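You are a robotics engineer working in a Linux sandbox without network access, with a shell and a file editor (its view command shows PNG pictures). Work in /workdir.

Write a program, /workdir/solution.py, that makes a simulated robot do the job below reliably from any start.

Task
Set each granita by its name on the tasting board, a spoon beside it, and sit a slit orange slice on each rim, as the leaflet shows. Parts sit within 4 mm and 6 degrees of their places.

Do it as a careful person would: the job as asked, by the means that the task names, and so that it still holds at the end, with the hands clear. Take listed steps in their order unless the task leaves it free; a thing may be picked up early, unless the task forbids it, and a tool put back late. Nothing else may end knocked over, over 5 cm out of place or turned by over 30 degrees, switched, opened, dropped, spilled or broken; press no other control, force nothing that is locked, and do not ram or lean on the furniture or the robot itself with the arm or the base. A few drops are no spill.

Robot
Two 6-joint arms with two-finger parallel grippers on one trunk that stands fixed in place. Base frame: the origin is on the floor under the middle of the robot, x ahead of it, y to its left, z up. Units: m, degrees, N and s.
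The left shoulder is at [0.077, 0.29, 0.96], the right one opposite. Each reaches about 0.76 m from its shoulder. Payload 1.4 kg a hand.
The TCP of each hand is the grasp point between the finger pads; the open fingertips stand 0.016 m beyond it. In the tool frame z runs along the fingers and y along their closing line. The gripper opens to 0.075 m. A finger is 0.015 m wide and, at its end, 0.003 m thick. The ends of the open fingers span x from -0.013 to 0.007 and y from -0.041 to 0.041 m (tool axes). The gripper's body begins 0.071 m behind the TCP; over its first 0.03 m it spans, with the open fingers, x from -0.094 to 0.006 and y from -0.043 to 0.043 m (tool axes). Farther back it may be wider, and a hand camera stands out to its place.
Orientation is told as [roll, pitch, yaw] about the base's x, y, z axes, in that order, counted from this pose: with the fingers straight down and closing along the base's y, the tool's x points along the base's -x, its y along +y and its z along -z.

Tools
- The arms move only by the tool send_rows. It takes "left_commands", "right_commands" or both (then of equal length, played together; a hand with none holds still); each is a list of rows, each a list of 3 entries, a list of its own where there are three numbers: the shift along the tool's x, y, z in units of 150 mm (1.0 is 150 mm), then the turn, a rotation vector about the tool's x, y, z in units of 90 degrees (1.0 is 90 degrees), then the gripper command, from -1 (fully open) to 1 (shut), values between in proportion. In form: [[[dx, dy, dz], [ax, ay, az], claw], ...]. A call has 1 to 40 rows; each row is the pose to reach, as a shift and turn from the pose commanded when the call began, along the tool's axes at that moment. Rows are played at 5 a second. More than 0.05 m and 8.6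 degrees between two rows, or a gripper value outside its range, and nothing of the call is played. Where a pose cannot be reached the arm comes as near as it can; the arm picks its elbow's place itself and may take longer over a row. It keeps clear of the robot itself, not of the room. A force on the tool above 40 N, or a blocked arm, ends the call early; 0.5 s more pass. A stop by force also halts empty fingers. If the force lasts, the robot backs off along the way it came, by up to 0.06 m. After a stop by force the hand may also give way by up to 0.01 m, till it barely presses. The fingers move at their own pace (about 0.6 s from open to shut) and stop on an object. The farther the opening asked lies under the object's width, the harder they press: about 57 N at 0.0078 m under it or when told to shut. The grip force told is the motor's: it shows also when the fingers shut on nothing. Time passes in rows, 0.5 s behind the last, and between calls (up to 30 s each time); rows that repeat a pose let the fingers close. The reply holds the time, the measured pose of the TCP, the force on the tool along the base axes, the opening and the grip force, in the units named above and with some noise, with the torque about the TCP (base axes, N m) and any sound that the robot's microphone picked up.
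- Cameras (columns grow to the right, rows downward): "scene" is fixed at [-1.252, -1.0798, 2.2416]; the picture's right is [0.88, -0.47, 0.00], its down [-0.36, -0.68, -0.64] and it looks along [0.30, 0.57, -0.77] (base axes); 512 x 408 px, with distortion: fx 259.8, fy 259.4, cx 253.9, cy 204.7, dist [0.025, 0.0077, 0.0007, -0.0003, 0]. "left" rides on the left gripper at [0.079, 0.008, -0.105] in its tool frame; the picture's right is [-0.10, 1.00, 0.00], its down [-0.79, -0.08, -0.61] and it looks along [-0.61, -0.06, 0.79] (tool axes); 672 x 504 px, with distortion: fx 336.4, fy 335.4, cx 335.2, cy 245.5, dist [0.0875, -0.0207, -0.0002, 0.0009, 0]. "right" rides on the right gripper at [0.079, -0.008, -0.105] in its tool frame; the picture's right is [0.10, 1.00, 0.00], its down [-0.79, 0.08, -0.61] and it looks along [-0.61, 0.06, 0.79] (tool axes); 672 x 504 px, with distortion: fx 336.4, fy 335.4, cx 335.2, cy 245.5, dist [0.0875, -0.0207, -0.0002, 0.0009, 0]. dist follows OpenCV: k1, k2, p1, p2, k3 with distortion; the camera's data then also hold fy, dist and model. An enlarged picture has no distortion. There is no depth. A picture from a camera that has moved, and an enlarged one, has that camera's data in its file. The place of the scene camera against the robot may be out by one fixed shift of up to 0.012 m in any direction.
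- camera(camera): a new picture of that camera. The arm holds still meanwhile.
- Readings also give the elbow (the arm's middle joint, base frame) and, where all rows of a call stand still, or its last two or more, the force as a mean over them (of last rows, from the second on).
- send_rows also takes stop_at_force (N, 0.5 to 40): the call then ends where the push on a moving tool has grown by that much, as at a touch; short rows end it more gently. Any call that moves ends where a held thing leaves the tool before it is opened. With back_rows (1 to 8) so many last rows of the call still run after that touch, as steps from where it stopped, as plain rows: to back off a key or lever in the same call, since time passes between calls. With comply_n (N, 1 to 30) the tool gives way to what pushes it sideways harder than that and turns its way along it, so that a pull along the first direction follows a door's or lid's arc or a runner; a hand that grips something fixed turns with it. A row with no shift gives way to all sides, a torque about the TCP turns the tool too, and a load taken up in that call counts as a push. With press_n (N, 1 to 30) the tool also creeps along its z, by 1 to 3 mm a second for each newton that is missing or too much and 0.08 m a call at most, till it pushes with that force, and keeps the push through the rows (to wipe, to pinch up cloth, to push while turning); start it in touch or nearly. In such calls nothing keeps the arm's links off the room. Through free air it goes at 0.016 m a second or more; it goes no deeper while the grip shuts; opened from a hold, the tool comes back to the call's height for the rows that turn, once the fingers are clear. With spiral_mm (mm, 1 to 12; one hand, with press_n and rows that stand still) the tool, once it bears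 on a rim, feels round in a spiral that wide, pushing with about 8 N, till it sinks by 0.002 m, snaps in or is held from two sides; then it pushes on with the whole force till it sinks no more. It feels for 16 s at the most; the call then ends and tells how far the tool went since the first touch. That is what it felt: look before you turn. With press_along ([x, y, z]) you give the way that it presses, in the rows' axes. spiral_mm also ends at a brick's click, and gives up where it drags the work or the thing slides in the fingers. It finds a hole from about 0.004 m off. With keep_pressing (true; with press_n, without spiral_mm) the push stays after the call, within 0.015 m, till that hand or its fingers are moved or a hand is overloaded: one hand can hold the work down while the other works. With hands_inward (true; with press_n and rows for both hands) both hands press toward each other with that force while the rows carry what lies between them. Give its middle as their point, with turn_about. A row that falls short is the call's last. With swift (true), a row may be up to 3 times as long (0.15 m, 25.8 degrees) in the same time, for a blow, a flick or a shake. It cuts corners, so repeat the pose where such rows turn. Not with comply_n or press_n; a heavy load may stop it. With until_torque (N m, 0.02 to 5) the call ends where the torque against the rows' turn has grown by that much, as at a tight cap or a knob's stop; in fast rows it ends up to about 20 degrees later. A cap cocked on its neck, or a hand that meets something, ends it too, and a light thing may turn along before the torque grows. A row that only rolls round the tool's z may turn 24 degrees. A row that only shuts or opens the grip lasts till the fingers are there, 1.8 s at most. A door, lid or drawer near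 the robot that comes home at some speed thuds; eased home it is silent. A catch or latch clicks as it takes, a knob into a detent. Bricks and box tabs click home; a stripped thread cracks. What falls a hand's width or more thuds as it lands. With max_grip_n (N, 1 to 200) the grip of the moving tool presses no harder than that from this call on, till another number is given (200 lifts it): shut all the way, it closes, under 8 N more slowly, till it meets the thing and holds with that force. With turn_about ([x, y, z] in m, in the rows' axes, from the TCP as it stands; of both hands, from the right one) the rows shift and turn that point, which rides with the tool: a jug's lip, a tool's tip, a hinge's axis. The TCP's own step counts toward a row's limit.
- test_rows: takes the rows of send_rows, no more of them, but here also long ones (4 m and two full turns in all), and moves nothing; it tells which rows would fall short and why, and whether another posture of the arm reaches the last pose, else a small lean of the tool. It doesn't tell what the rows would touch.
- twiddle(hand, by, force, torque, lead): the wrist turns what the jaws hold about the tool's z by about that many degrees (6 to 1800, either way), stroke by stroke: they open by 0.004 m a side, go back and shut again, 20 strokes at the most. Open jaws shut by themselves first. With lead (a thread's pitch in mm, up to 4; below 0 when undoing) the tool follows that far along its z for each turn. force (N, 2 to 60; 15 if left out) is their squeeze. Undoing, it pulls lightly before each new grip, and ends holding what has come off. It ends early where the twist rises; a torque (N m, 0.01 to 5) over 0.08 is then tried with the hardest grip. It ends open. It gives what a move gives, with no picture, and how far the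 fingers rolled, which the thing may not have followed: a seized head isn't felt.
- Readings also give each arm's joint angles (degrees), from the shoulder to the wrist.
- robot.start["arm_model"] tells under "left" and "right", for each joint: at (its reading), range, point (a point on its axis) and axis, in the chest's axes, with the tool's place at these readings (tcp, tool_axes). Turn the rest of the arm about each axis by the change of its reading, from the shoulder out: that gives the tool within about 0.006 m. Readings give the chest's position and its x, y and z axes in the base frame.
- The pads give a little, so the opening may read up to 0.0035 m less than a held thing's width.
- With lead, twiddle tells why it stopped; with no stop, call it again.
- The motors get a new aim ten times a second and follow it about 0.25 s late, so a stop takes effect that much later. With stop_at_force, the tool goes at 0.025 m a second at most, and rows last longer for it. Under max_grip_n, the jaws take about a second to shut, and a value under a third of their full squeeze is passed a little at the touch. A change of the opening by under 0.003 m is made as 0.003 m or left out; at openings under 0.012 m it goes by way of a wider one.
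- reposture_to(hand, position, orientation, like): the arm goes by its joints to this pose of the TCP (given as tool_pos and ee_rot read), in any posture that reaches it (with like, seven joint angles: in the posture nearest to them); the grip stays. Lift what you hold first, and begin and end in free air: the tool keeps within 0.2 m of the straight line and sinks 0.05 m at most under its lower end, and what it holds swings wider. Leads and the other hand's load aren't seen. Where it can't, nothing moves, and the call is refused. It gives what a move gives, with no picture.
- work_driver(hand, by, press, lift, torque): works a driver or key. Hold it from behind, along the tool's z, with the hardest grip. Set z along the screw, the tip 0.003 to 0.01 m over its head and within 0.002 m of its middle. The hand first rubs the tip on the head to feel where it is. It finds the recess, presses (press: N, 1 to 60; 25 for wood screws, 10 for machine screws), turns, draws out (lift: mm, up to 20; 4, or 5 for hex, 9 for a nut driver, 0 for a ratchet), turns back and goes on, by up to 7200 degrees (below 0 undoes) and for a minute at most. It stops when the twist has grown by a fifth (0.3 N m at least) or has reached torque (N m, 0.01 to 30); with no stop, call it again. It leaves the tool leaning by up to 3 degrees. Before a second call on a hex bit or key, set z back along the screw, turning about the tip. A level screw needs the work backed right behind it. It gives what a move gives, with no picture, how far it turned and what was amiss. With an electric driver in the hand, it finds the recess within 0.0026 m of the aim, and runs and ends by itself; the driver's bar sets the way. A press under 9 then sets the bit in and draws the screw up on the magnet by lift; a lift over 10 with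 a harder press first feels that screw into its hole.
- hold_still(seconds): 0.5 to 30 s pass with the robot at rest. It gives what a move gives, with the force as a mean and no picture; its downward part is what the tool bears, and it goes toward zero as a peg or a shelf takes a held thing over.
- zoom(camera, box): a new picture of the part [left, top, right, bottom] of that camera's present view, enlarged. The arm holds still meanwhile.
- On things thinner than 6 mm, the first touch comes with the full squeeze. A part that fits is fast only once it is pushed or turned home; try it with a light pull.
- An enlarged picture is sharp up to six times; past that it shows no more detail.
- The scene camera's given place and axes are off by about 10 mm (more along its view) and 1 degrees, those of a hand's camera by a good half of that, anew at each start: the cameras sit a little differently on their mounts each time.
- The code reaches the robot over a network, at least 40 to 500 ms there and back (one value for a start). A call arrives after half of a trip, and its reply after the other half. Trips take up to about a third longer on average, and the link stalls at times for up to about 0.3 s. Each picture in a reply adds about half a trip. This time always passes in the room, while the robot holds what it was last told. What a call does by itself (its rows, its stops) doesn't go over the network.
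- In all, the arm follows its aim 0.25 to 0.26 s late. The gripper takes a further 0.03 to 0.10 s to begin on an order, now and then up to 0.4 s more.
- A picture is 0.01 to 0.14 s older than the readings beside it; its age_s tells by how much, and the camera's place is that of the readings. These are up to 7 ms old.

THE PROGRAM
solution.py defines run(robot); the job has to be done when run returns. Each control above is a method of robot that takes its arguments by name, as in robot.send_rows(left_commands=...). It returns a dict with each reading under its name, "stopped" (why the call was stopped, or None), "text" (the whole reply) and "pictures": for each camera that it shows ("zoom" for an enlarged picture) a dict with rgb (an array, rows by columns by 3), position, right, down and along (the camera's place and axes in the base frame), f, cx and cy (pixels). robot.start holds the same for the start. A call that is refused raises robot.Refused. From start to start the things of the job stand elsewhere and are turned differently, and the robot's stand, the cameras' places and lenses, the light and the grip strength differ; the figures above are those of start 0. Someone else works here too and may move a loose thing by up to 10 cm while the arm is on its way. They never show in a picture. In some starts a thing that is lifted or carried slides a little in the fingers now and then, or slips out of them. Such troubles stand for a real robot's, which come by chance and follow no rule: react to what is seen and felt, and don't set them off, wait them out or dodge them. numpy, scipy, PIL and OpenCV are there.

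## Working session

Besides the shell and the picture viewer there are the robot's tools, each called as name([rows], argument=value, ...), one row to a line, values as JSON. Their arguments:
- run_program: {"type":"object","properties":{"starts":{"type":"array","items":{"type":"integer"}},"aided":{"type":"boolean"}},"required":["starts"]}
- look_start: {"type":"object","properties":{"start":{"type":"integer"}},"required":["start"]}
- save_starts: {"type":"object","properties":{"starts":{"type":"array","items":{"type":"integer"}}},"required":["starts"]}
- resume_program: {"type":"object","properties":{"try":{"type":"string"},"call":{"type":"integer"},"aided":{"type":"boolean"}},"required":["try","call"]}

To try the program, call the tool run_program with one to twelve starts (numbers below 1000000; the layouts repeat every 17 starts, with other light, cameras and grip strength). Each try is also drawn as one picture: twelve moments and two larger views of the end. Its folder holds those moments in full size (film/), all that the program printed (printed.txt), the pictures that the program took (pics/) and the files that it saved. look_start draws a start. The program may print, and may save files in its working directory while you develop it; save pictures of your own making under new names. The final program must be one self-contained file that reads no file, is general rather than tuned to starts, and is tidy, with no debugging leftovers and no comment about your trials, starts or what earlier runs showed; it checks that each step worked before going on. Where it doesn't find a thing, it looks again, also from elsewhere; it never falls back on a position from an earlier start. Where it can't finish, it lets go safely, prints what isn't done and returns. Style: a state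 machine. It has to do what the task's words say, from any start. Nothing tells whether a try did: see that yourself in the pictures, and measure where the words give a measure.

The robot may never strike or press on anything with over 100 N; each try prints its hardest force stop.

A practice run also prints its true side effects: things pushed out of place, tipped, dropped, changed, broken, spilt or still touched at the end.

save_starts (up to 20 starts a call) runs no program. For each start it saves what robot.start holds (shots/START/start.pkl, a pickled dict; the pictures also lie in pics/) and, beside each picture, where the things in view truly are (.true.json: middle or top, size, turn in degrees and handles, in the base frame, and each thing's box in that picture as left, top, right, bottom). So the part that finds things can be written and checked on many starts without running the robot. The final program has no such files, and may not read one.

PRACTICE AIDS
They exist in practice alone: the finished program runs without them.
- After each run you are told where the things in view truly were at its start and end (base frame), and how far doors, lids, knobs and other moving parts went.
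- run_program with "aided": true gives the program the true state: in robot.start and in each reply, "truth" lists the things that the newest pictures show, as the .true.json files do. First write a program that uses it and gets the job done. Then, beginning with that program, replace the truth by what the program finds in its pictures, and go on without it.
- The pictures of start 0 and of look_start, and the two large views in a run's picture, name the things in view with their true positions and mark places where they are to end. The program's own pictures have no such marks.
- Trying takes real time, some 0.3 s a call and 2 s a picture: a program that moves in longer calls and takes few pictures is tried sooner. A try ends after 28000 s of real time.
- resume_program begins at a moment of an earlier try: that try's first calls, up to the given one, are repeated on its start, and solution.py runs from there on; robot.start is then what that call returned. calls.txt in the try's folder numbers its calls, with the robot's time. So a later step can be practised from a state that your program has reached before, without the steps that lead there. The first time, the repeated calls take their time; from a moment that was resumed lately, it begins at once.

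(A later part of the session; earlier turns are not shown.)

```bash
cd /workdir && wc -l src/*.py && cat src/10_kin.py src/20_arm.py
```

```text
  146 src/10_kin.py
  200 src/20_arm.py
  209 src/30_view.py
  143 src/40_shapes.py
   91 src/50_calib.py
  218 src/60_locate.py
  142 src/70_space.py
  120 src/75_plan.py
  169 src/80_cell.py
  291 src/90_job.py
 1729 total
import collections
import functools
import itertools

import cv2
import numpy as np
from scipy import linalg, ndimage, optimize
from scipy.sparse import csgraph
from scipy.spatial.transform import Rotation

MM = 0.001
UP = np.array([0.0, 0.0, 1.0])


class Setback(Exception):
    """A step did not work; the state machine looks again and retries."""


# ---------------------------------------------------------------- frames (one or an array of them)

def unit(v):
    v = np.asarray(v, float)
    return v / np.maximum(np.linalg.norm(v, axis=-1, keepdims=True), 1e-12)


def shift(x, y, z):
    T = np.zeros(np.broadcast(x, y, z).shape + (4, 4)) + np.eye(4)
    T[..., 0, 3], T[..., 1, 3], T[..., 2, 3] = x, y, z
    return T


def spin(i, j, degrees):
    a = np.radians(degrees)
    T = np.zeros(a.shape + (4, 4)) + np.eye(4)
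    T[..., i, i] = T[..., j, j] = np.cos(a)
    T[..., j, i], T[..., i, j] = np.sin(a), -np.sin(a)
    return T


def rx(degrees):
    return spin(1, 2, degrees)


def ry(degrees):
    return spin(2, 0, degrees)


def rz(degrees):
    return spin(0, 1, degrees)


def move(v):
    return shift(*np.moveaxis(np.asarray(v, float), -1, 0))


def inv(T):
    return np.linalg.inv(T)


def carry(T, points):
    """Points of a frame in its parent's axes; an array of frames carries a list of points each."""
    if T.ndim == 2:
        return np.asarray(points, float) @ T[:3, :3].T + T[:3, 3]
    return np.asarray(points, float) @ np.swapaxes(T[..., :3, :3], -1, -2) + T[..., None, :3, 3]


def twist(v):
    """Pose from a shift in mm and a rotation vector in degrees."""
    T = np.eye(4)
    T[:3, :3], T[:3, 3] = cv2.Rodrigues(np.radians(np.asarray(v[3:6], float)))[0], np.asarray(v[:3]) * MM
    return T


def turn_of(T):
    return Rotation.from_matrix(T[..., :3, :3]).as_rotvec(degrees=True)


def gap(A, B):
    """What leads from pose A to pose B, in base axes: mm and degrees."""
    return np.concatenate([(B[..., :3, 3] - A[..., :3, 3]) / MM, turn_of(B @ inv(A))], axis=-1)


def nudge(T, v):
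    """A pose shifted, and turned about its own origin, in base axes; the reverse of gap."""
    return move(T[:3, 3]) @ twist(v) @ move(-T[:3, 3]) @ T


def bearing(v):
    return np.degrees(np.arctan2(v[..., 1], v[..., 0]))


def wrap(a):
    return (a + 180) % 360 - 180


def combinations(*ranges):
    return [axis.ravel().astype(float) for axis in np.meshgrid(*ranges, indexing="ij")]


# ---------------------------------------------------------------- kinematics

SIDE = {"left": 1.0, "right": -1.0}
DOWN = np.diag([-1.0, 1.0, -1.0, 1.0])
JOINT_LOW = np.array([-140, -88, 20, -88, -88, -118.0])
JOINT_HIGH = np.array([140, 118, 175, 88, 88, 118.0])
UPPER_ARM, FOREARM, WRIST = 0.264, np.array([0.245, 0, 0.06]), 0.074
HAND = np.array([0.044, 0, 0.1663])


def shoulder(hand):
    return np.array([0.06, 0.3 * SIDE[hand], 0.96])


def links(hand, q):
    """Frames at the elbow, the forearm's end, the wrist and the tool."""
    q = np.moveaxis(np.asarray(q, float), -1, 0)
    elbow = move(shoulder(hand)) @ rz(q[0]) @ shift(0.02, 0, 0) @ ry(q[1]) @ shift(0, 0, UPPER_ARM)
    end = elbow @ ry(q[2] - 90) @ shift(*FOREARM)
    wrist = end @ ry(q[3] - 90) @ shift(0, 0, -WRIST)
    return elbow, end, wrist, wrist @ rx(q[4]) @ rz(q[5]) @ DOWN @ shift(*HAND)


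def forward(hand, q):
    return links(hand, q)[3]


def inverse(hand, T):
    """Elbow-up joint angles for tool poses; beyond its length the arm comes out straight."""
    w = T[..., :3, 3] - T[..., :3, :3] @ HAND - shoulder(hand)
    swing = bearing(w)
    M = rz(-swing) @ T @ DOWN
    pitch = np.arctan2(M[..., 0, 2], M[..., 2, 2])
    out = np.hypot(w[..., 0], w[..., 1]) - 0.02 + WRIST * np.sin(pitch)
    high = w[..., 2] + WRIST * np.cos(pitch)
    fore = np.linalg.norm(FOREARM)
    bend = np.arccos(np.clip((out ** 2 + high ** 2 - UPPER_ARM ** 2 - fore ** 2) / (2 * UPPER_ARM * fore), -1, 1))
    lift = np.arctan2(out, high) - np.arctan2(fore * np.sin(bend), UPPER_ARM + fore * np.cos(bend))
    elbow = bend + np.arctan2(FOREARM[2], FOREARM[0])
    return wrap(np.degrees(np.stack([
        np.radians(swing), lift, elbow, pitch + np.pi - lift - elbow,
        np.arcsin(np.clip(-M[..., 1, 2], -1, 1)), np.arctan2(M[..., 1, 0], M[..., 1, 1])], axis=-1)))


def jacobian(hand, q, point):
    """Motion of a frame on the tool (mm, degrees) per degree of each joint."""
    return gap(forward(hand, q) @ point, forward(hand, q + 0.01 * np.eye(6)) @ point).T / 0.01


# ---------------------------------------------------------------- one arm

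OPEN = 0.075
WORKING = np.array([0, 50, 60, 40, 0, 0.0])              # a posture in the middle of the work
FRICTION = np.array([0.6, 1.8, 1.2, 1.4, 1.35, 0.9])     # degrees that a moving joint trails its aim
WIND_UP = np.array([0.43, 0.06, 0.06, 0.05, 0.15, 0.1])  # share of a motor's lag by which its gears wind up
GIVE = np.array([0.7, 0.7, 0.7, 5.7, 5.7, 5.7])          # degrees that a joint gives way per N m


class Arm:
    """Moves a soft arm by joint angles, making up for friction, sag and reading errors."""

    def __init__(self, robot, hand):
        self.robot, self.hand = robot, hand
        self.offset, self.gain, self.droop = np.zeros(6), np.zeros(6), 0.0
        self.wind_up, self.base = WIND_UP, np.eye(4)
        self.friction = FRICTION.copy()
        self.sag = np.zeros(6)       # lead of the aim that is neither friction nor load
        self.way = np.zeros(6)       # direction in which each joint was last sent
        self.weight, self.load_at = 0.0, np.eye(4)
        self.opening = OPEN
        self.take(robot.start)
        self.aim = self.read.copy()
        self.told_mounts = [inv(forward(hand, self.read)) @ camera_pose(robot.start["pictures"][hand])]
        self.mount = self.told_mounts[0]

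    def take(self, reply):
        """Keep a reply's readings; the tool's pose sharpens the rounded joint angles."""
        s, a = SIDE[self.hand], reply[self.hand + "_joint angles"]
        self.read = np.array([-s * a[0], a[1], a[3], a[4], s * (a[5] - 90), s * a[6]])
        roll, pitch, yaw = reply[self.hand + "_ee_rot"]
        self.sharpen(move(reply[self.hand + "_tool_pos"]) @ rz(yaw) @ ry(pitch) @ rx(roll) @ DOWN, np.eye(4), 0.04)
        self.width, self.squeeze = reply[self.hand + "_gripper_width"], reply[self.hand + "_finger_force"]

    def sharpen(self, told, point, spread):
        weight = 1 / np.array([0.15, 0.15, 0.15, 0.06, 0.06, 0.06])
        J = jacobian(self.hand, self.read, point) * weight[:, None]
        miss = gap(forward(self.hand, self.read) @ point, told) * weight
        self.read = self.read + np.linalg.solve(J.T @ J + np.eye(6) / spread ** 2, J.T @ miss)

    def picture(self, box=None):
        """A picture, whole or enlarged; the camera pose that it tells brings the readings up to date."""
        if box is None:
            picture = self.robot.camera(camera=self.hand)["pictures"][self.hand]
        else:
            picture = self.robot.zoom(camera=self.hand, box=box)["pictures"]["zoom"]
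        told = camera_pose(picture)
        self.told_mounts.append(inv(forward(self.hand, self.read)) @ told)
        self.sharpen(told, np.median(self.told_mounts, axis=0), 0.15)
        return picture

    def lag(self):
        return np.clip(self.aim - self.read, -FRICTION, FRICTION)

    def error(self, q):
        """True joint angles less their readings, in a posture."""
        droop = self.droop * np.sin(np.radians(q[..., 1:4].sum(axis=-1, keepdims=True)))
        return self.offset + self.gain * np.sin(np.radians(q - WORKING)) + droop * [0, 0, 0, 1, 0, 0]

    def true_joints(self, read, lag):
        return read + self.error(read) - self.wind_up * lag

    def joints(self):
        return self.true_joints(self.read, self.lag())

    def tool(self, q=None):
        return self.base @ forward(self.hand, self.joints() if q is None else q)

    def solve(self, T):
        return inverse(self.hand, inv(self.base) @ T)

    def spare(self, q):
        """Degrees that each joint has left to its nearer end, by its true angle and by its reading."""
        read = q - self.error(q)
        return np.minimum(np.minimum(q, read) - JOINT_LOW, JOINT_HIGH - np.maximum(q, read))

    def reposture(self, q):
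        """Go through free air to a posture; afterwards the commanded pose is known."""
        s, aim = SIDE[self.hand], np.clip(q - self.error(q), JOINT_LOW + 1, JOINT_HIGH - 1)
        T = forward(self.hand, aim)
        like = np.array([-s * aim[0], aim[1], 0, aim[2], aim[3], 90 + s * aim[4], s * aim[5]])
        self.way = np.sign(aim - self.read)
        self.finish(self.robot.reposture_to(
            hand=self.hand, position=T[:3, 3].tolist(), like=like.tolist(),
            orientation=Rotation.from_matrix((T @ DOWN)[:3, :3]).as_euler("xyz", degrees=True).tolist()), aim)

    def finish(self, reply, aim):
        self.take(reply)
        self.aim = self.read.copy() if reply["stopped"] else aim
        if reply["stopped"]:
            raise Setback(f"the {self.hand} arm was stopped: {reply['stopped']}")
        if np.abs(self.aim - self.read).max() > 10:
            raise Setback(f"the {self.hand} arm did not get where it was sent")

    def play(self, aims, openings=None, **options):
        """Send joint aims as rows, with steps split where a row would be too long."""
        openings = [self.opening] * len(aims) if openings is None else openings
        steps, last = [], self.aim
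        for aim, opening in zip(np.clip(aims, JOINT_LOW + 0.5, JOINT_HIGH - 0.5), openings):
            d = gap(forward(self.hand, last), forward(self.hand, aim))
            n = int(max(np.linalg.norm(d[:3]) / 46, np.linalg.norm(d[3:]) / 7.6)) + 1
            steps += [(last + (aim - last) * k / n, opening) for k in range(1, n + 1)]
            last = aim
        while steps:
            base, rows = inv(forward(self.hand, self.aim)), []
            for aim, opening in steps[:40]:
                D = base @ forward(self.hand, aim)
                rows.append([(D[:3, 3] / 0.15).tolist(), (turn_of(D) / 90).tolist(),
                             float(np.clip(1 - 2 * opening / OPEN, -1, 1))])
                if np.linalg.norm(turn_of(D)) > 80:
                    break
            aim, self.opening = steps[len(rows) - 1]
            steps = steps[len(rows):]
            self.finish(self.robot.send_rows(**{self.hand + "_commands": rows}, **options), aim)

    def aim_for(self, q, way):
        """The aim that holds a posture against sag and load, and leads it by so much of the friction."""
        lever = jacobian(self.hand, q, self.load_at)[2] * MM * np.degrees(1) if self.weight else 0
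        leaning = [1, 0.65 + 0.5 * np.sin(np.radians(q[1])), 1, 1, 1, 1]
        return q - self.error(q) + self.sag + self.weight * lever * GIVE + way * self.friction * leaning

    def follow(self, path, learn=0.0, urge=0.0):
        """Run along true joint angles, one per row; learn is how far to trust the end for the next move."""
        path = np.vstack([self.joints(), path])
        busy = np.abs(path - path[0]).max(axis=0) > 0.04
        aims = []
        for before, q in zip(path, path[1:]):
            self.way = np.where(busy & (np.abs(q - before) > 0.003), np.sign(q - before), self.way)
            aims += [self.aim_for(before, 0.6 * self.way)] * (not aims)
            aims.append(self.aim_for(q, self.way * np.where(busy, 1 + urge, 0.6)))
        self.play(aims + aims[-1:])
        moved = busy & (np.abs(self.joints() - path[0]) > 0.05)
        extra = np.clip(self.aim - self.aim_for(self.joints(), self.way), -0.8, 0.8) * moved * learn
        self.sag += 0.7 * extra
        self.friction = np.clip(self.friction + 0.3 * self.way * extra, 0.5 * FRICTION, 1.6 * FRICTION)
        return busy & ~moved

    def sweep(self, knots, speed=30.0, learn=0.3):
        """Pass through close-set postures at an even pace in mm a row, easing in and out."""
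        knots = np.vstack([self.joints(), knots])
        tools = forward(self.hand, knots)
        steps = gap(tools[:-1], tools[1:])
        along = np.r_[0, np.cumsum(1e-6 + np.max([
            np.linalg.norm(steps[:, :3], axis=1), 5 * np.linalg.norm(steps[:, 3:], axis=1),
            0.2 * speed * np.abs(np.diff(knots, axis=0)).max(axis=1)], axis=0))]
        n = int(along[-1] / speed + min(3, along[-1] / 4)) + 1
        pace = np.minimum(1, np.minimum(np.arange(1, n + 1) / 3, (np.arange(n, 0, -1) / 4) ** 1.5))
        at = np.cumsum(pace) / pace.sum() * along[-1]
        self.sag *= 0.5 + 0.5 * np.exp(-along[-1] / 200)
        self.follow(np.array([np.interp(at, along, j) for j in knots.T]).T, learn)

    def line(self, A, B):
        """Postures along the straight way between two tool poses."""
        d = gap(A, B)
        n = int(max(np.linalg.norm(d[:3]) / 10, np.linalg.norm(d[3:]) / 4)) + 1
        return self.solve(np.array([nudge(A, d * k / n) for k in range(1, n + 1)]))

    def glide(self, T, speed=8.0, learn=0.6):
        knots = self.line(self.tool(), T)
        if self.spare(knots[-1]).min() < -1:
            raise Setback(f"the way is beyond the {self.hand} arm's reach")
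        self.sweep(knots, speed, learn)

    def settle(self, goal, within=(0.8, 0.8, 0.8), turn=1.2, point=np.eye(4), axes=np.eye(4), tries=7):
        """Nudge as few joints as will do until a frame on the tool is at its goal, within mm along axes."""
        weight = linalg.block_diag(axes[:3, :3].T / np.c_[list(within)], np.eye(3) / turn)
        used = np.array(list(itertools.product((0, 1), repeat=6))[1:])
        urge = np.zeros(6)
        for _ in range(tries):
            q = self.joints()
            miss = weight @ gap(self.tool() @ point, goal)
            if np.abs(miss).max() < 1:
                break
            J = weight @ jacobian(self.hand, q, point)
            K = np.swapaxes(J * used[:, None], 1, 2)
            steps = np.linalg.solve(K @ J * used[:, None] + 0.03 * np.eye(6), (K @ miss)[..., None])[..., 0]
            costs = np.sum((miss - steps @ J.T) ** 2, axis=1) + used @ (0.1 * np.linalg.norm(J, axis=0)) ** 2
            step = steps[np.argmin(costs + 1e3 * (np.abs(steps).max(axis=1) < 0.06))]
            urge = urge * (np.sign(step) == self.way)
            stuck = self.follow([q + 0.6 * step, q + step], 0.8, urge)
            urge = (urge + 0.1) * stuck
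        return np.abs(weight @ gap(self.tool() @ point, goal)).max()

    def jaws(self, opening, rows=1):
        """Set the fingers' opening, in several rows to let go gently; the joints rest meanwhile."""
        self.play([self.aim_for(self.joints(), 0.4 * self.way)] * (rows + 1),
                  list(np.linspace(self.width, opening, rows + 1)[1:]) + [opening])

    def grip(self, opening, force):
        self.play([self.aim_for(self.joints(), 0.4 * self.way)])
        self.play([self.aim] * 4, [opening] * 4, max_grip_n=force)


def camera_pose(picture):
    U, _, V = np.linalg.svd(np.c_[picture["right"], picture["down"], picture["along"]])
    T = move(picture["position"])
    T[:3, :3] = U @ V
    return T
```

```bash
cd /workdir && cat src/75_plan.py src/70_space.py
```

```text
# ---------------------------------------------------------------- choosing grips and the order of work

# Poses are those of the tool in a thing's frame, turns are the thing's symmetries, opening is the fingers'
# gap beside it, lift is how far it is raised and approach from how far the empty fingers come.
Grips = collections.namedtuple("Grips", "poses costs turns opening lift approach")


def fingertip(tilt):
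    """The tool tilted toward +x, with the lower corner of its fingertips at the origin."""
    return ry(-tilt) @ DOWN @ shift(np.interp(tilt, [-10, 10], [0.004, -0.008]), 0, -0.010)


def spoon_grips():
    """Across the handle's arch, from either end."""
    along, heading, tilt, lean, depth = combinations((-32, -20, -8, 2), (0, 180), range(-30, 61, 6), (-10, 0, 10), (4.2, 2.6))
    poses = shift(along * MM, 0, 0.006) @ rz(heading) @ rx(lean) @ shift(0, 0, -depth * MM) @ fingertip(tilt)
    costs = ((along + 5) / 16) ** 2 + np.abs(lean) / 5 + np.maximum(0, tilt - 40) / 15 + np.maximum(0, 20 - tilt) / 40
    return Grips(poses, costs + 1.5 * (4.2 - depth), np.eye(4)[None], 0.016, 0.02, 0.02)


def glass_grips():
    """A pinch on the wall at either side, between the rim and the granita."""
    side, tilt = combinations((1, -1), range(10, 76, 5))
    poses = shift(0, side * RIM_RADIUS * MM, RIM_HEIGHT * MM) @ rx(-4 * side) @ shift(0, 0, -0.013) @ fingertip(tilt)
    return Grips(poses, np.abs(tilt - 35) / 20, rz(np.arange(0, 360, 8)), 0.014, 0.026, 0.03)


def slice_grips():
    """Across the peel, leaning out from the glass so that the inner finger stays above the granita.

    The second set reaches down the peel of a slice that lies flat.
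    """
    heading, lean, tilt = combinations((90, -90), (37, 40, 43, 46, 50, 55, 62), range(-30, 91, 5))
    upright = rx(-90) @ ry(-lean) @ rz(heading) @ shift(0, 0, -0.004) @ fingertip(tilt)
    costs = np.abs(lean - 50) / 25 + np.abs(tilt - 25) / 40
    heading, tilt = combinations((-150, -140, -130, 30, 40, 50), range(0, 51, 10))
    flat = rz(heading) @ shift(0, 0, -0.0017) @ fingertip(tilt)
    return Grips(np.concatenate([upright, flat]), np.r_[costs, 5 + tilt / 25], ry(np.array([0, 180])), 0.036, 0.028, 0.02)


GRIPS = {"spoon": spoon_grips(), "glass": glass_grips(), "slice": slice_grips()}


def backed_off(tools, by):
    """Tool poses moved as nearly upward as the fingers can go without crossing what is between them."""
    closing = tools[..., :3, 1]
    return move(by * unit(UP - closing * closing[..., 2:])) @ tools


def grip_costs(arm, grips, pose, things):
    """For each grip, what it costs at a thing's pose, and with which of the thing's symmetries."""
    tools = (pose @ grips.turns)[None] @ grips.poses[:, None]
    q = arm.solve(np.array([tools, backed_off(tools, grips.approach), shift(0, 0, grips.lift) @ tools]))
    costs = strain(arm, q).max(axis=0)
    room = np.where(np.isfinite(costs), 99.0, -9.0)
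    for level in q:
        left = room > -2
        room[left] = np.minimum(room[left], clearance(arm, level[left], grips.opening, things))
    left = room > -2
    costs = np.where(left, costs + 3 * np.exp(-room / 2), np.inf)
    costs[left] += 2.5 * (line_of_sight(arm, q[1][left], tools[left][:, :3, 3], things, 0.025) < 1)
    return costs.min(axis=1), grips.turns[costs.argmin(axis=1)]


class Place:
    """Where a thing can rest on a support."""

    def __init__(self, kind, support, local, flavour=None):
        self.kind, self.support, self.local, self.flavour = kind, support, local, flavour

    def pose(self):
        return self.support.pose @ self.local

    def blockers(self, things):
        points = carry(self.pose(), np.vstack([hull(self.kind), hull(self.kind) / 2]))
        return [thing for thing in things if thing.kind == self.kind and distance(points, [thing], 0).min() < 4]


REGRIP = 7.0    # what it costs to set a thing down on the way
LATER = 60.0    # what it costs to leave a thing for which there is no way as yet


def next_move(arms, loose, places, berths, things, whim):
    """The thing to move, the place to take it to and the arm to do it, or None.

    The place is a berth if the thing cannot get to its own in one grip. The choice looks ahead, so that
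    the rest can be placed too. Whim gives a random cost to each grip of a thing that has given trouble.
    """
    grips, stops = GRIPS[loose[0].kind], places + berths

    def table(pose, but):
        others = [thing for thing in things if thing not in but]
        return np.array([grip_costs(arm, grips, pose, others)[0] + grips.costs / 2 for arm in arms])

    blockers = [stop.blockers(things) for stop in stops]
    ends = np.array([table(stop.pose(), but) for stop, but in zip(stops, blockers)])
    now = np.array([(table(thing.pose, [thing]) + whim(thing) + ends).min(axis=2) for thing in loose])
    later = np.array([(table(thing.pose, loose) + ends).min(axis=(1, 2)) for thing in loose])
    now[np.array([[but not in ([], [thing]) for but in blockers] for thing in loose])] = np.inf
    hops = np.array([(end + ends).min(axis=(1, 2)) + REGRIP for end in ends])
    misfit = np.array([[0 if thing.flavour == place.flavour else np.inf for place in places] for thing in loose])

    def onward(filled):
        """Cost from each stop to each place, by way of stops that are free."""
        taken = [Thing(place.kind, place.pose()) for place in filled]
        free = np.array([not but and not stop.blockers(taken) for stop, but in zip(stops, blockers)])
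        return csgraph.shortest_path(np.where(free[:, None], hops, np.inf))[:, :len(places)]

    first, options = now[..., None] + onward([])[:, None], []
    for k, place in enumerate(places):
        rest = np.minimum((later[..., None] + onward([place])).min(axis=1) + misfit, LATER)
        for i, thing in enumerate(loose):
            others = np.delete(np.delete(rest, i, axis=0), k, axis=1)
            stop, arm = np.unravel_index(first[i, ..., k].argmin(), now.shape[1:])
            total = first[i, stop, arm, k] + misfit[i, k] + others[optimize.linear_sum_assignment(others)].sum()
            options.append((total, thing, stops[stop], arms[arm]))
    best = min(options, key=lambda option: option[0])
    return best[1:] if np.isfinite(best[0]) else None


# ---------------------------------------------------------------- free space

# A solid is (low corner, high corner) in mm: a box if these are x, y, z, a ring or disc if they are radius, z.
SOLIDS = {
    "spoon": [((-59, -5, 0), (-25, 5, 6)), ((-25, -3, 3), (22, 3, 8.5)), ((22, -12.3, 0), (59, 12.3, 8))],
    "glass": [((35.4, 70), (37.8, 86)), ((-9, 37), (36.3, 69)), ((-9, 69), (25, 78)), ((-9, 78), (20, 90)),
              ((-9, 78), (18.5, 96)), ((-9, 78), (16, 102)), ((-9, 78), (11, 107)), ((-9, 0), (8, 40)), ((-9, 0), (28, 4))],
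    "slice": [((-9, -1.5), (16, 1.5))],
    "rail": [((-75, -22, 0), (75, 22, 4)), ((-70, -1, 0), (70, 1, 34))],
    "rest": [((-85, -52, 0), (85, 52, 5)), ((-80, 28, 0), (80, 51, 14)), ((-80, -51, 0), (80, -41, 14))],
    "board": [((-245, -75, -18), (245, 75, -4)), ((-245, 63, -4), (245, 75, 0)), ((-245, -75, -4), (245, -63, 0))]
    + [((-243.5 + k * PITCH, -75, -4), (min(245, -156.5 + k * PITCH), 75, 0)) for k in range(5)],
    "leaflet": [((-290, 0, 0), (290, 200, 290))],
    "robot": [((-120, -435, 0), (172, 435, 867)), ((-120, -80, 0), (60, 80, 1700)),
              ((0, 245, 0), (115, 355, 1000)), ((0, -355, 0), (115, -245, 1000))],
    "parked": [((-140, -50, 0), (290, 50, 390))],
}
SKYLINE = TABLE + 0.125   # nothing that stands on the table is taller


@functools.cache
def hull(kind):
    """Points on a kind of thing that span its solids."""
    return np.vstack([np.array(list(itertools.product(*zip(low, high)))) * MM if len(low) == 3 else
                      np.vstack([circle(high[0], z, 14)[:, 0] for z in (low[1], high[1])]) for low, high in SOLIDS[kind]])


def distance(points, things, floor=TABLE):
    """Distance in mm from each point to the table or the nearest of the things."""
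    flat = points.reshape(-1, 3)
    least = (flat[:, 2] - floor) / MM
    for thing in things:
        size = np.linalg.norm(hull(thing.kind), axis=1).max()
        near = np.flatnonzero(np.sum((flat - thing.pose[:3, 3]) ** 2, axis=1) < (size + 0.075) ** 2)
        local = carry(inv(thing.pose), flat[near]) / MM
        if len(SOLIDS[thing.kind][0][0]) == 2:
            local = np.c_[np.hypot(local[:, 0], local[:, 1]), local[:, 2]]
        for low, high in SOLIDS[thing.kind] * bool(len(near)):
            out = np.maximum(low - local, local - high)
            least[near] = np.minimum(least[near], np.linalg.norm(np.maximum(out, 0), axis=1) + np.minimum(out.max(axis=1), 0))
    return least.reshape(points.shape[:-1])


def hand_balls(width):
    """Balls (x, y, z, radius in mm) that cover the hand, with more room the farther from the fingertips."""
    balls = []
    for z, count in ((9, 4), (4, 4), (-2, 4), (-9, 5), (-17, 5), (-27, 5), (-38, 5), (-50, 5), (-63, 5)):
        r = np.interp(-z, [-9, 2, 15, 34, 63], [1, 2, 3.1, 7, 13])
        for x in np.linspace(8.3 - r, -6 + 0.9 * (z - 9) + r, count):
            balls += [(x, side * (width / MM / 2 + r), z, r + max(0, -z - 9) * 0.08) for side in (1, -1)]
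    balls += [(x, y, -82, 22) for x in (-10, -44, -78) for y in (-34, 0, 34)]
    balls += [(-44, 0, -120, 40), (-44, 0, -166, 50), (76, 0, -122, 26), (42, 0, -130, 14), (12, 0, -130, 14)]
    return np.array(balls)


def clearance(arm, q, width, things, load=None):
    """Least room in mm that hand, arm and load (points in tool axes) have in each posture."""
    balls = hand_balls(width)
    if load is not None:
        balls = np.vstack([balls, np.c_[load / MM, np.zeros(len(load))]])
    elbow, end = (link[:, None, :3, 3] for link in links(arm.hand, q)[:2])
    forearm = elbow + (end - elbow) * np.linspace(0, 1, 4)[:, None]
    points = np.concatenate([carry(arm.tool(q), balls[:, :3] * MM), forearm], axis=1)
    return (distance(points, things) - np.r_[balls[:, 3], 55, 45, 45, 50]).min(axis=1)


def line_of_sight(arm, q, point, things, beyond):
    """Least room in mm round the camera's line to a point, from so far off that point."""
    eyes = (arm.tool(q) @ arm.mount)[:, :3, 3]
    return distance(np.linspace(point + beyond * unit(eyes - point), eyes, 22), things, 0).min(axis=0)


def strain(arm, q):
    """How awkward postures are: near the joints' ends, nearly stretched or with the wrist twisted."""
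    spare = arm.spare(q)
    cost = np.sum(np.maximum(0, 1 - spare / [15, 15, 25, 14, 18, 14]) ** 2 * [3, 3, 8, 3, 3, 3], axis=-1)
    cost += np.sum((q[..., 4:] / 150) ** 2, axis=-1)
    return np.where(spare.min(axis=-1) > 1.5, cost + 3 * np.maximum(0, 4 - spare.min(axis=-1)), np.inf)


def stations(arm, q, level=False):
    """A posture, and others that are raised from it and drawn back toward the shoulder, the lowest first."""
    T = arm.tool(q)
    back = unit((shoulder(arm.hand) - T[:3, 3]) * [1, 1, 0])
    rise, pull = np.array([(15, 0), (15, 70), (35, 10), (35, 70), (35, 130), (80, 25), (80, 90), (130, 45), (130, 110)]).T * MM
    raised = arm.solve(move(rise[:, None] * UP + pull[:, None] * back) @ T)
    raised = np.vstack([raised] + [q - [0, lift, -0.5 * lift, 0.3 * lift, 0, 0] for lift in (12, 25) if not level])
    return [q] + list(raised[strain(arm, raised) < 12])


def route(arm, goal, things, room, load=None, level=False):
    """Postures that lead to a goal posture with so much room; level keeps a load upright.

    A loaded hand takes the shortest way. An empty one keeps over the skyline where it can.
    """
    def leg(a, b):
        return arm.line(arm.tool(a), arm.tool(b)) if level else np.linspace(a, b, int(length(a, b) / 12) + 2)[1:]

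    def length(a, b):
        return np.linalg.norm((a - b) * [10, 9, 6, 4, 3, 2])

    def keeps(values, wanted, gone, slope):
        ramps = np.minimum(values[0] + slope * gone, values[-1] + slope * (gone[-1] - gone))
        return (values >= np.minimum(wanted, ramps - 1.5)).all()

    start = arm.joints()
    options = sorted(itertools.product(stations(arm, start, level), stations(arm, goal, level)),
                     key=lambda via: 1.2 * length(start, via[0]) + length(*via) + 1.2 * length(via[1], goal))
    for high, wanted in [(True, room)] * (load is None) + [(False, room), (False, room / 2)]:
        for first, second in options:
            knots = np.vstack([start, leg(start, first), leg(first, second), leg(second, goal)])
            tips = arm.tool(knots)[:, :3, 3] / MM
            gone = np.r_[0, np.cumsum(np.linalg.norm(np.diff(tips, axis=0), axis=1))]
            if (keeps(arm.spare(knots).min(axis=1), 2, gone, 0) and np.abs(np.diff(knots, axis=0)).max() < 25
                    and keeps(tips[:, 2], high * SKYLINE / MM, gone, 0.5)
                    and keeps(clearance(arm, knots, arm.width, things, load), wanted, gone, 0.15)):
                return knots[1:]
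    raise Setback(f"the {arm.hand} arm has no free way")


def viewpoint(arm, at, things, reach=0.26, elevation=60, heading=None, roll=None, floor=TABLE):
    """The posture for seeing a point clear of the fingers that is nearest to the wishes given, or None."""
    headings, elevations, rolls, scales = combinations(
        range(-165, 166, 15), range(15, 91, 7), range(-110, 111, 22), (0.85, 1, 1.2, 1.5, 1.9))
    tools = (move(at) @ rz(headings) @ ry(elevations - 90) @ rz(rolls) @ shift(0, 0, reach * scales)
             @ ry(17) @ DOWN @ move(-arm.mount[:3, 3]))
    q = arm.solve(tools)
    cost = np.abs(elevations - elevation) / 10 + 6 * np.abs(np.log(scales)) + np.abs(q - arm.joints()).max(axis=1) / 120
    cost += np.abs(q[:, 4]) / 100 + (np.abs(rolls) / 100 if roll is None else np.abs(rolls - roll) / 15)
    cost += 2 * strain(arm, q) + (0 if heading is None else np.abs(wrap(headings - heading)) / 15)
    order = np.argsort(cost)[:min(600, np.isfinite(cost).sum())]
    for k in range(0, len(order), 50):
        batch = q[order[k:k + 50]]
        balls = hand_balls(arm.width) * MM
        lowest = (carry(arm.tool(batch), balls[:, :3])[..., 2] - balls[:, 3]).min(axis=1)
        free = (lowest > floor) & (clearance(arm, batch, arm.width, things) > 24)
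        free &= line_of_sight(arm, batch, at, things, 0.065) > 10
        if free.any():
            return batch[free][0]
    return None
```

```bash
cd /workdir && cat src/80_cell.py
```

```text
# ---------------------------------------------------------------- looking round the table

# How far a thing may be from where it is expected, in its own axes (mm, degrees): at rest, and in the fingers.
AT_REST = {"spoon": [4, 4, 3, 4, 4, 3], "glass": [4, 4, 2.5, 2.5, 2.5, 0.01], "slice": [3, 3, 4, 6, 8, 4],
           "rail": [4, 4, 1, 0.3, 0.3, 3], "rest": [4, 4, 1, 0.3, 0.3, 3]}
IN_HAND = {"spoon": [3, 0.7, 2, 3, 5, 1.5], "glass": [3, 1.5, 2.5, 3, 3, 0.01], "slice": [2, 2, 1, 1.5, 1.5, 6]}
STRAY = [1.2, 1.2, 1.2, 0.25, 0.25, 0.25]   # what the arms' calibration leaves
MATCH = 0.5                                 # share of an outline that is found if the thing is there
LIKELY = {"glass": (0.28, 0.4), "rail": (0.4, 0.53), "rest": (0.4, 0.5), "spoon": (0.33, 0.48), "slice": (0.3, 0.55)}


class Cell:
    """The two arms and what is known of the table."""

    def __init__(self, robot):
        self.arms = [Arm(robot, hand) for hand in SIDE]
        self.lenses = {arm: robot.start["pictures"][arm.hand] for arm in self.arms}
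        self.board, self.things, self.arm = None, [], None
        self.chance = np.random.default_rng(0)

    def every(self, kind):
        return [thing for thing in self.things if thing.kind == kind]

    def obstacles(self, *but):
        leaflet = Thing("leaflet", self.board.pose @ shift(0, 0.095, TABLE - BOARD_TOP) @ rx(-10))
        return [Thing("robot", np.eye(4)), self.board, leaflet] + [thing for thing in self.things if thing not in but]

    def nearer_arm(self, point):
        return min(self.arms, key=lambda arm: np.linalg.norm(point - shoulder(arm.hand)) - 0.04 * (arm is self.arm))

    def travel(self, arm, q, room=22, but=None, **carrying):
        """Take an arm to a posture, once the other one is out of the way."""
        if self.arm not in (None, arm):
            self.travel(self.arm, parked(self.arm))
        self.arm, other = arm, self.arms[arm is self.arms[0]]
        resting = Thing("parked", move(shoulder(other.hand)) @ rz(parked(other)[0]))
        arm.sweep(route(arm, q, self.obstacles(but) + [resting], room, **carrying), 26 if carrying else 36)

    def look(self, points=None):
        """A view from where the hand is, enlarged on some points if they are given."""
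        arm, box = self.arm, None
        if points is not None:
            whole, rays = self.lenses[arm], carry(inv(arm.tool() @ arm.mount), points)
            size = np.array(whole["rgb"].shape[1::-1])
            uv = np.clip(lens(whole, rays), 0, size)
            half = size / 2 * max(1 / 6, whole["f"] * MM / rays[:, 2].mean() / 5.5, *(np.ptp(uv, axis=0) + 50) / size)
            if half[0] < 0.36 * size[0]:
                centre = np.clip((uv.min(axis=0) + uv.max(axis=0)) / 2, half, size - half)
                box = np.r_[centre - half, centre + half].astype(int).tolist()
        return View(arm, arm.picture(box)).mask_robot()

    def look_at(self, thing, *more):
        """An enlarged view of a thing, without what stands in front of it."""
        view = self.look(np.vstack([carry(one.pose, hull(one.kind)) for one in (thing, *more)]))
        eye, middle = view.camera()[:3, 3], thing.middle()
        return view.mask([carry(other.pose, hull(other.kind)) for other in self.every("glass") + self.every("slice")
                          if np.linalg.norm(other.middle() - eye) < np.linalg.norm(middle - eye)
                          and distance(middle, [other], 0) > 15])

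    def face(self, arm, point, *wishes, **limits):
        """Bring an arm's camera to bear on a point; False if it cannot."""
        q = viewpoint(arm, point, self.obstacles(), *wishes, **limits)
        if q is not None:
            self.travel(arm, q)
        return q is not None

    def inspect(self, thing, arm=None):
        """Measure a thing's pose from close by and two sides; False if it is not there."""
        arm, views = arm or self.nearer_arm(thing.middle()), []
        ahead = bearing(thing.middle() - shoulder(arm.hand))
        angles = [(58, ahead + 22), (32, ahead - 22)] if thing.kind == "glass" else [(65, ahead + 30), (45, ahead - 30)]
        if thing.kind == "slice" and not lies_flat(thing):
            angles = [(high, ahead + wrap(2 * (bearing(thing.pose[:3, axis]) - ahead)) / 2) for high, axis in ((65, 0), (35, 2))]
        for elevation, heading in angles + [(self.chance.uniform(40, 70), ahead + self.chance.uniform(-45, 45))]:
            if self.face(arm, thing.middle(), 0.23, elevation, heading):
                views.append(self.look_at(thing))
            if len(views) > 1:
                pose, fit = locate(EDGES[thing.kind], thing.pose, views, AT_REST[thing.kind])
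                if fit.match > MATCH and fit.seen > 0.3:
                    thing.pose = pose
                    return True
        return False

    def find_board(self, lift):
        """Sweep the room with each hand's camera, then look at the board from many postures to calibrate."""
        views = {arm: [] for arm in self.arms}
        for arm in self.arms:
            arm.reposture(parked(arm))
        for self.arm in self.arms:
            for swing in (20, -10, -35):
                self.arm.sweep(np.linspace(self.arm.joints(), [SIDE[self.arm.hand] * swing, 15, 66 - lift, 78, 0, 0], 8), 36)
                views[self.arm].append(self.look().mask_robot(14))
            self.arm.sweep(np.linspace(self.arm.joints(), parked(self.arm), 8), 36)
        sweeps = sum(views.values(), [])
        rough = spot_board(sweeps)
        if rough is None:
            raise Setback("the tasting board was not found")
        self.board = Thing("board", rough)
        for arm in self.arms:
            s, ahead = SIDE[arm.hand], bearing(rough[:3, 1])
            for x, y, reach, elevation, heading, roll in (
                    (30, 0, 0.42, 50, -20, 15), (140, 0, 0.3, 50, 0, 0), (140, -30, 0.32, 28, 5, 0),
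                    (20, -20, 0.3, 35, -25, 0), (-60, -30, 0.32, 35, -20, 0), (60, -30, 0.3, 40, 15, -25),
                    (80, -90, 0.3, 70, None, -80), (80, -90, 0.3, 70, None, 80)):
                if self.face(arm, carry(rough, [-s * x * MM, y * MM, 0]), reach, elevation,
                             None if heading is None else ahead + s * heading, s * roll, floor=SKYLINE + 0.015):
                    views[arm].append(self.look())
            fit_mount(arm, views[arm])
        close = [view for pair in itertools.zip_longest(*views.values()) for view in pair if view and view not in sweeps]
        self.board.pose, matched = calibrate(self.arms, close, rough)
        if any(sum(view.arm is arm for view in matched) < 5 for arm in self.arms):
            raise Setback("the arms could not be calibrated on the board")
        for arm in self.arms:
            arm.jaws(0.016)
        return matched

    def scan(self, jitter, hint=None):
        """Views of the table round the board, shifted by up to jitter mm, and of a spot where something was lost."""
        views = []
        for arm in sorted(self.arms, key=lambda arm: arm is not self.arm):
            if hint is not None and arm is self.nearer_arm(hint):
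                for turn in (35, -35):
                    if self.face(arm, hint, 0.27, 60, bearing(hint - shoulder(arm.hand)) + turn, floor=SKYLINE + 0.015):
                        views.append(self.look())
            for x, y in ((100, -20), (-150, -170), (0, -190), (200, -200), (390, -150), (390, 60)):
                dx, dy, de = self.chance.uniform(-jitter, jitter, 3)
                spot = carry(self.board.pose, [(dx - SIDE[arm.hand] * x) * MM, (y + dy) * MM, 0])
                if self.face(arm, spot, 0.32, 68 + de / 5, floor=SKYLINE + 0.015):
                    views.append(self.look())
        return views

    def admit(self, finds, count):
        """Add finds to the things known until there are so many of their kind; doubtful ones get a closer look."""
        doubts = 0
        for score, thing in finds:
            possible, sure = LIKELY[thing.kind]
            known = self.every(thing.kind)
            if len(known) >= count or score < possible or doubts > 3:
                break
            if any(same(thing, other) for other in known) or thing.kind == "glass" and not thing.flavour:
                continue
            doubts += score < sure
            self.things.append(thing)
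            if score < sure and (not self.inspect(thing) or any(same(thing, other) for other in known)):
                self.things.remove(thing)

    def identify(self, views):
        """Find in some views whatever of the job's things is not known."""
        for kind, count in (("glass", 4), ("rail", 1), ("rest", 1), ("spoon", 4)):
            if len(self.every(kind)) < count:
                self.admit(discover(kind, views, self.obstacles()), count)
        for rail in self.every("rail"):
            self.admit(slices_on(rail, views), 4)
        if len(self.every("slice")) < 4:
            self.admit(discover_slices(views, self.obstacles()), 4)


def parked(arm):
    return np.array([SIDE[arm.hand] * 30, -20, 100, 75, 0, 0])


def lies_flat(thing):
    return abs(thing.pose[2, 2]) > 0.7


def same(thing, other):
    return np.linalg.norm(thing.middle() - other.middle()) < 0.012 or bool(thing.flavour) and thing.flavour == other.flavour
```

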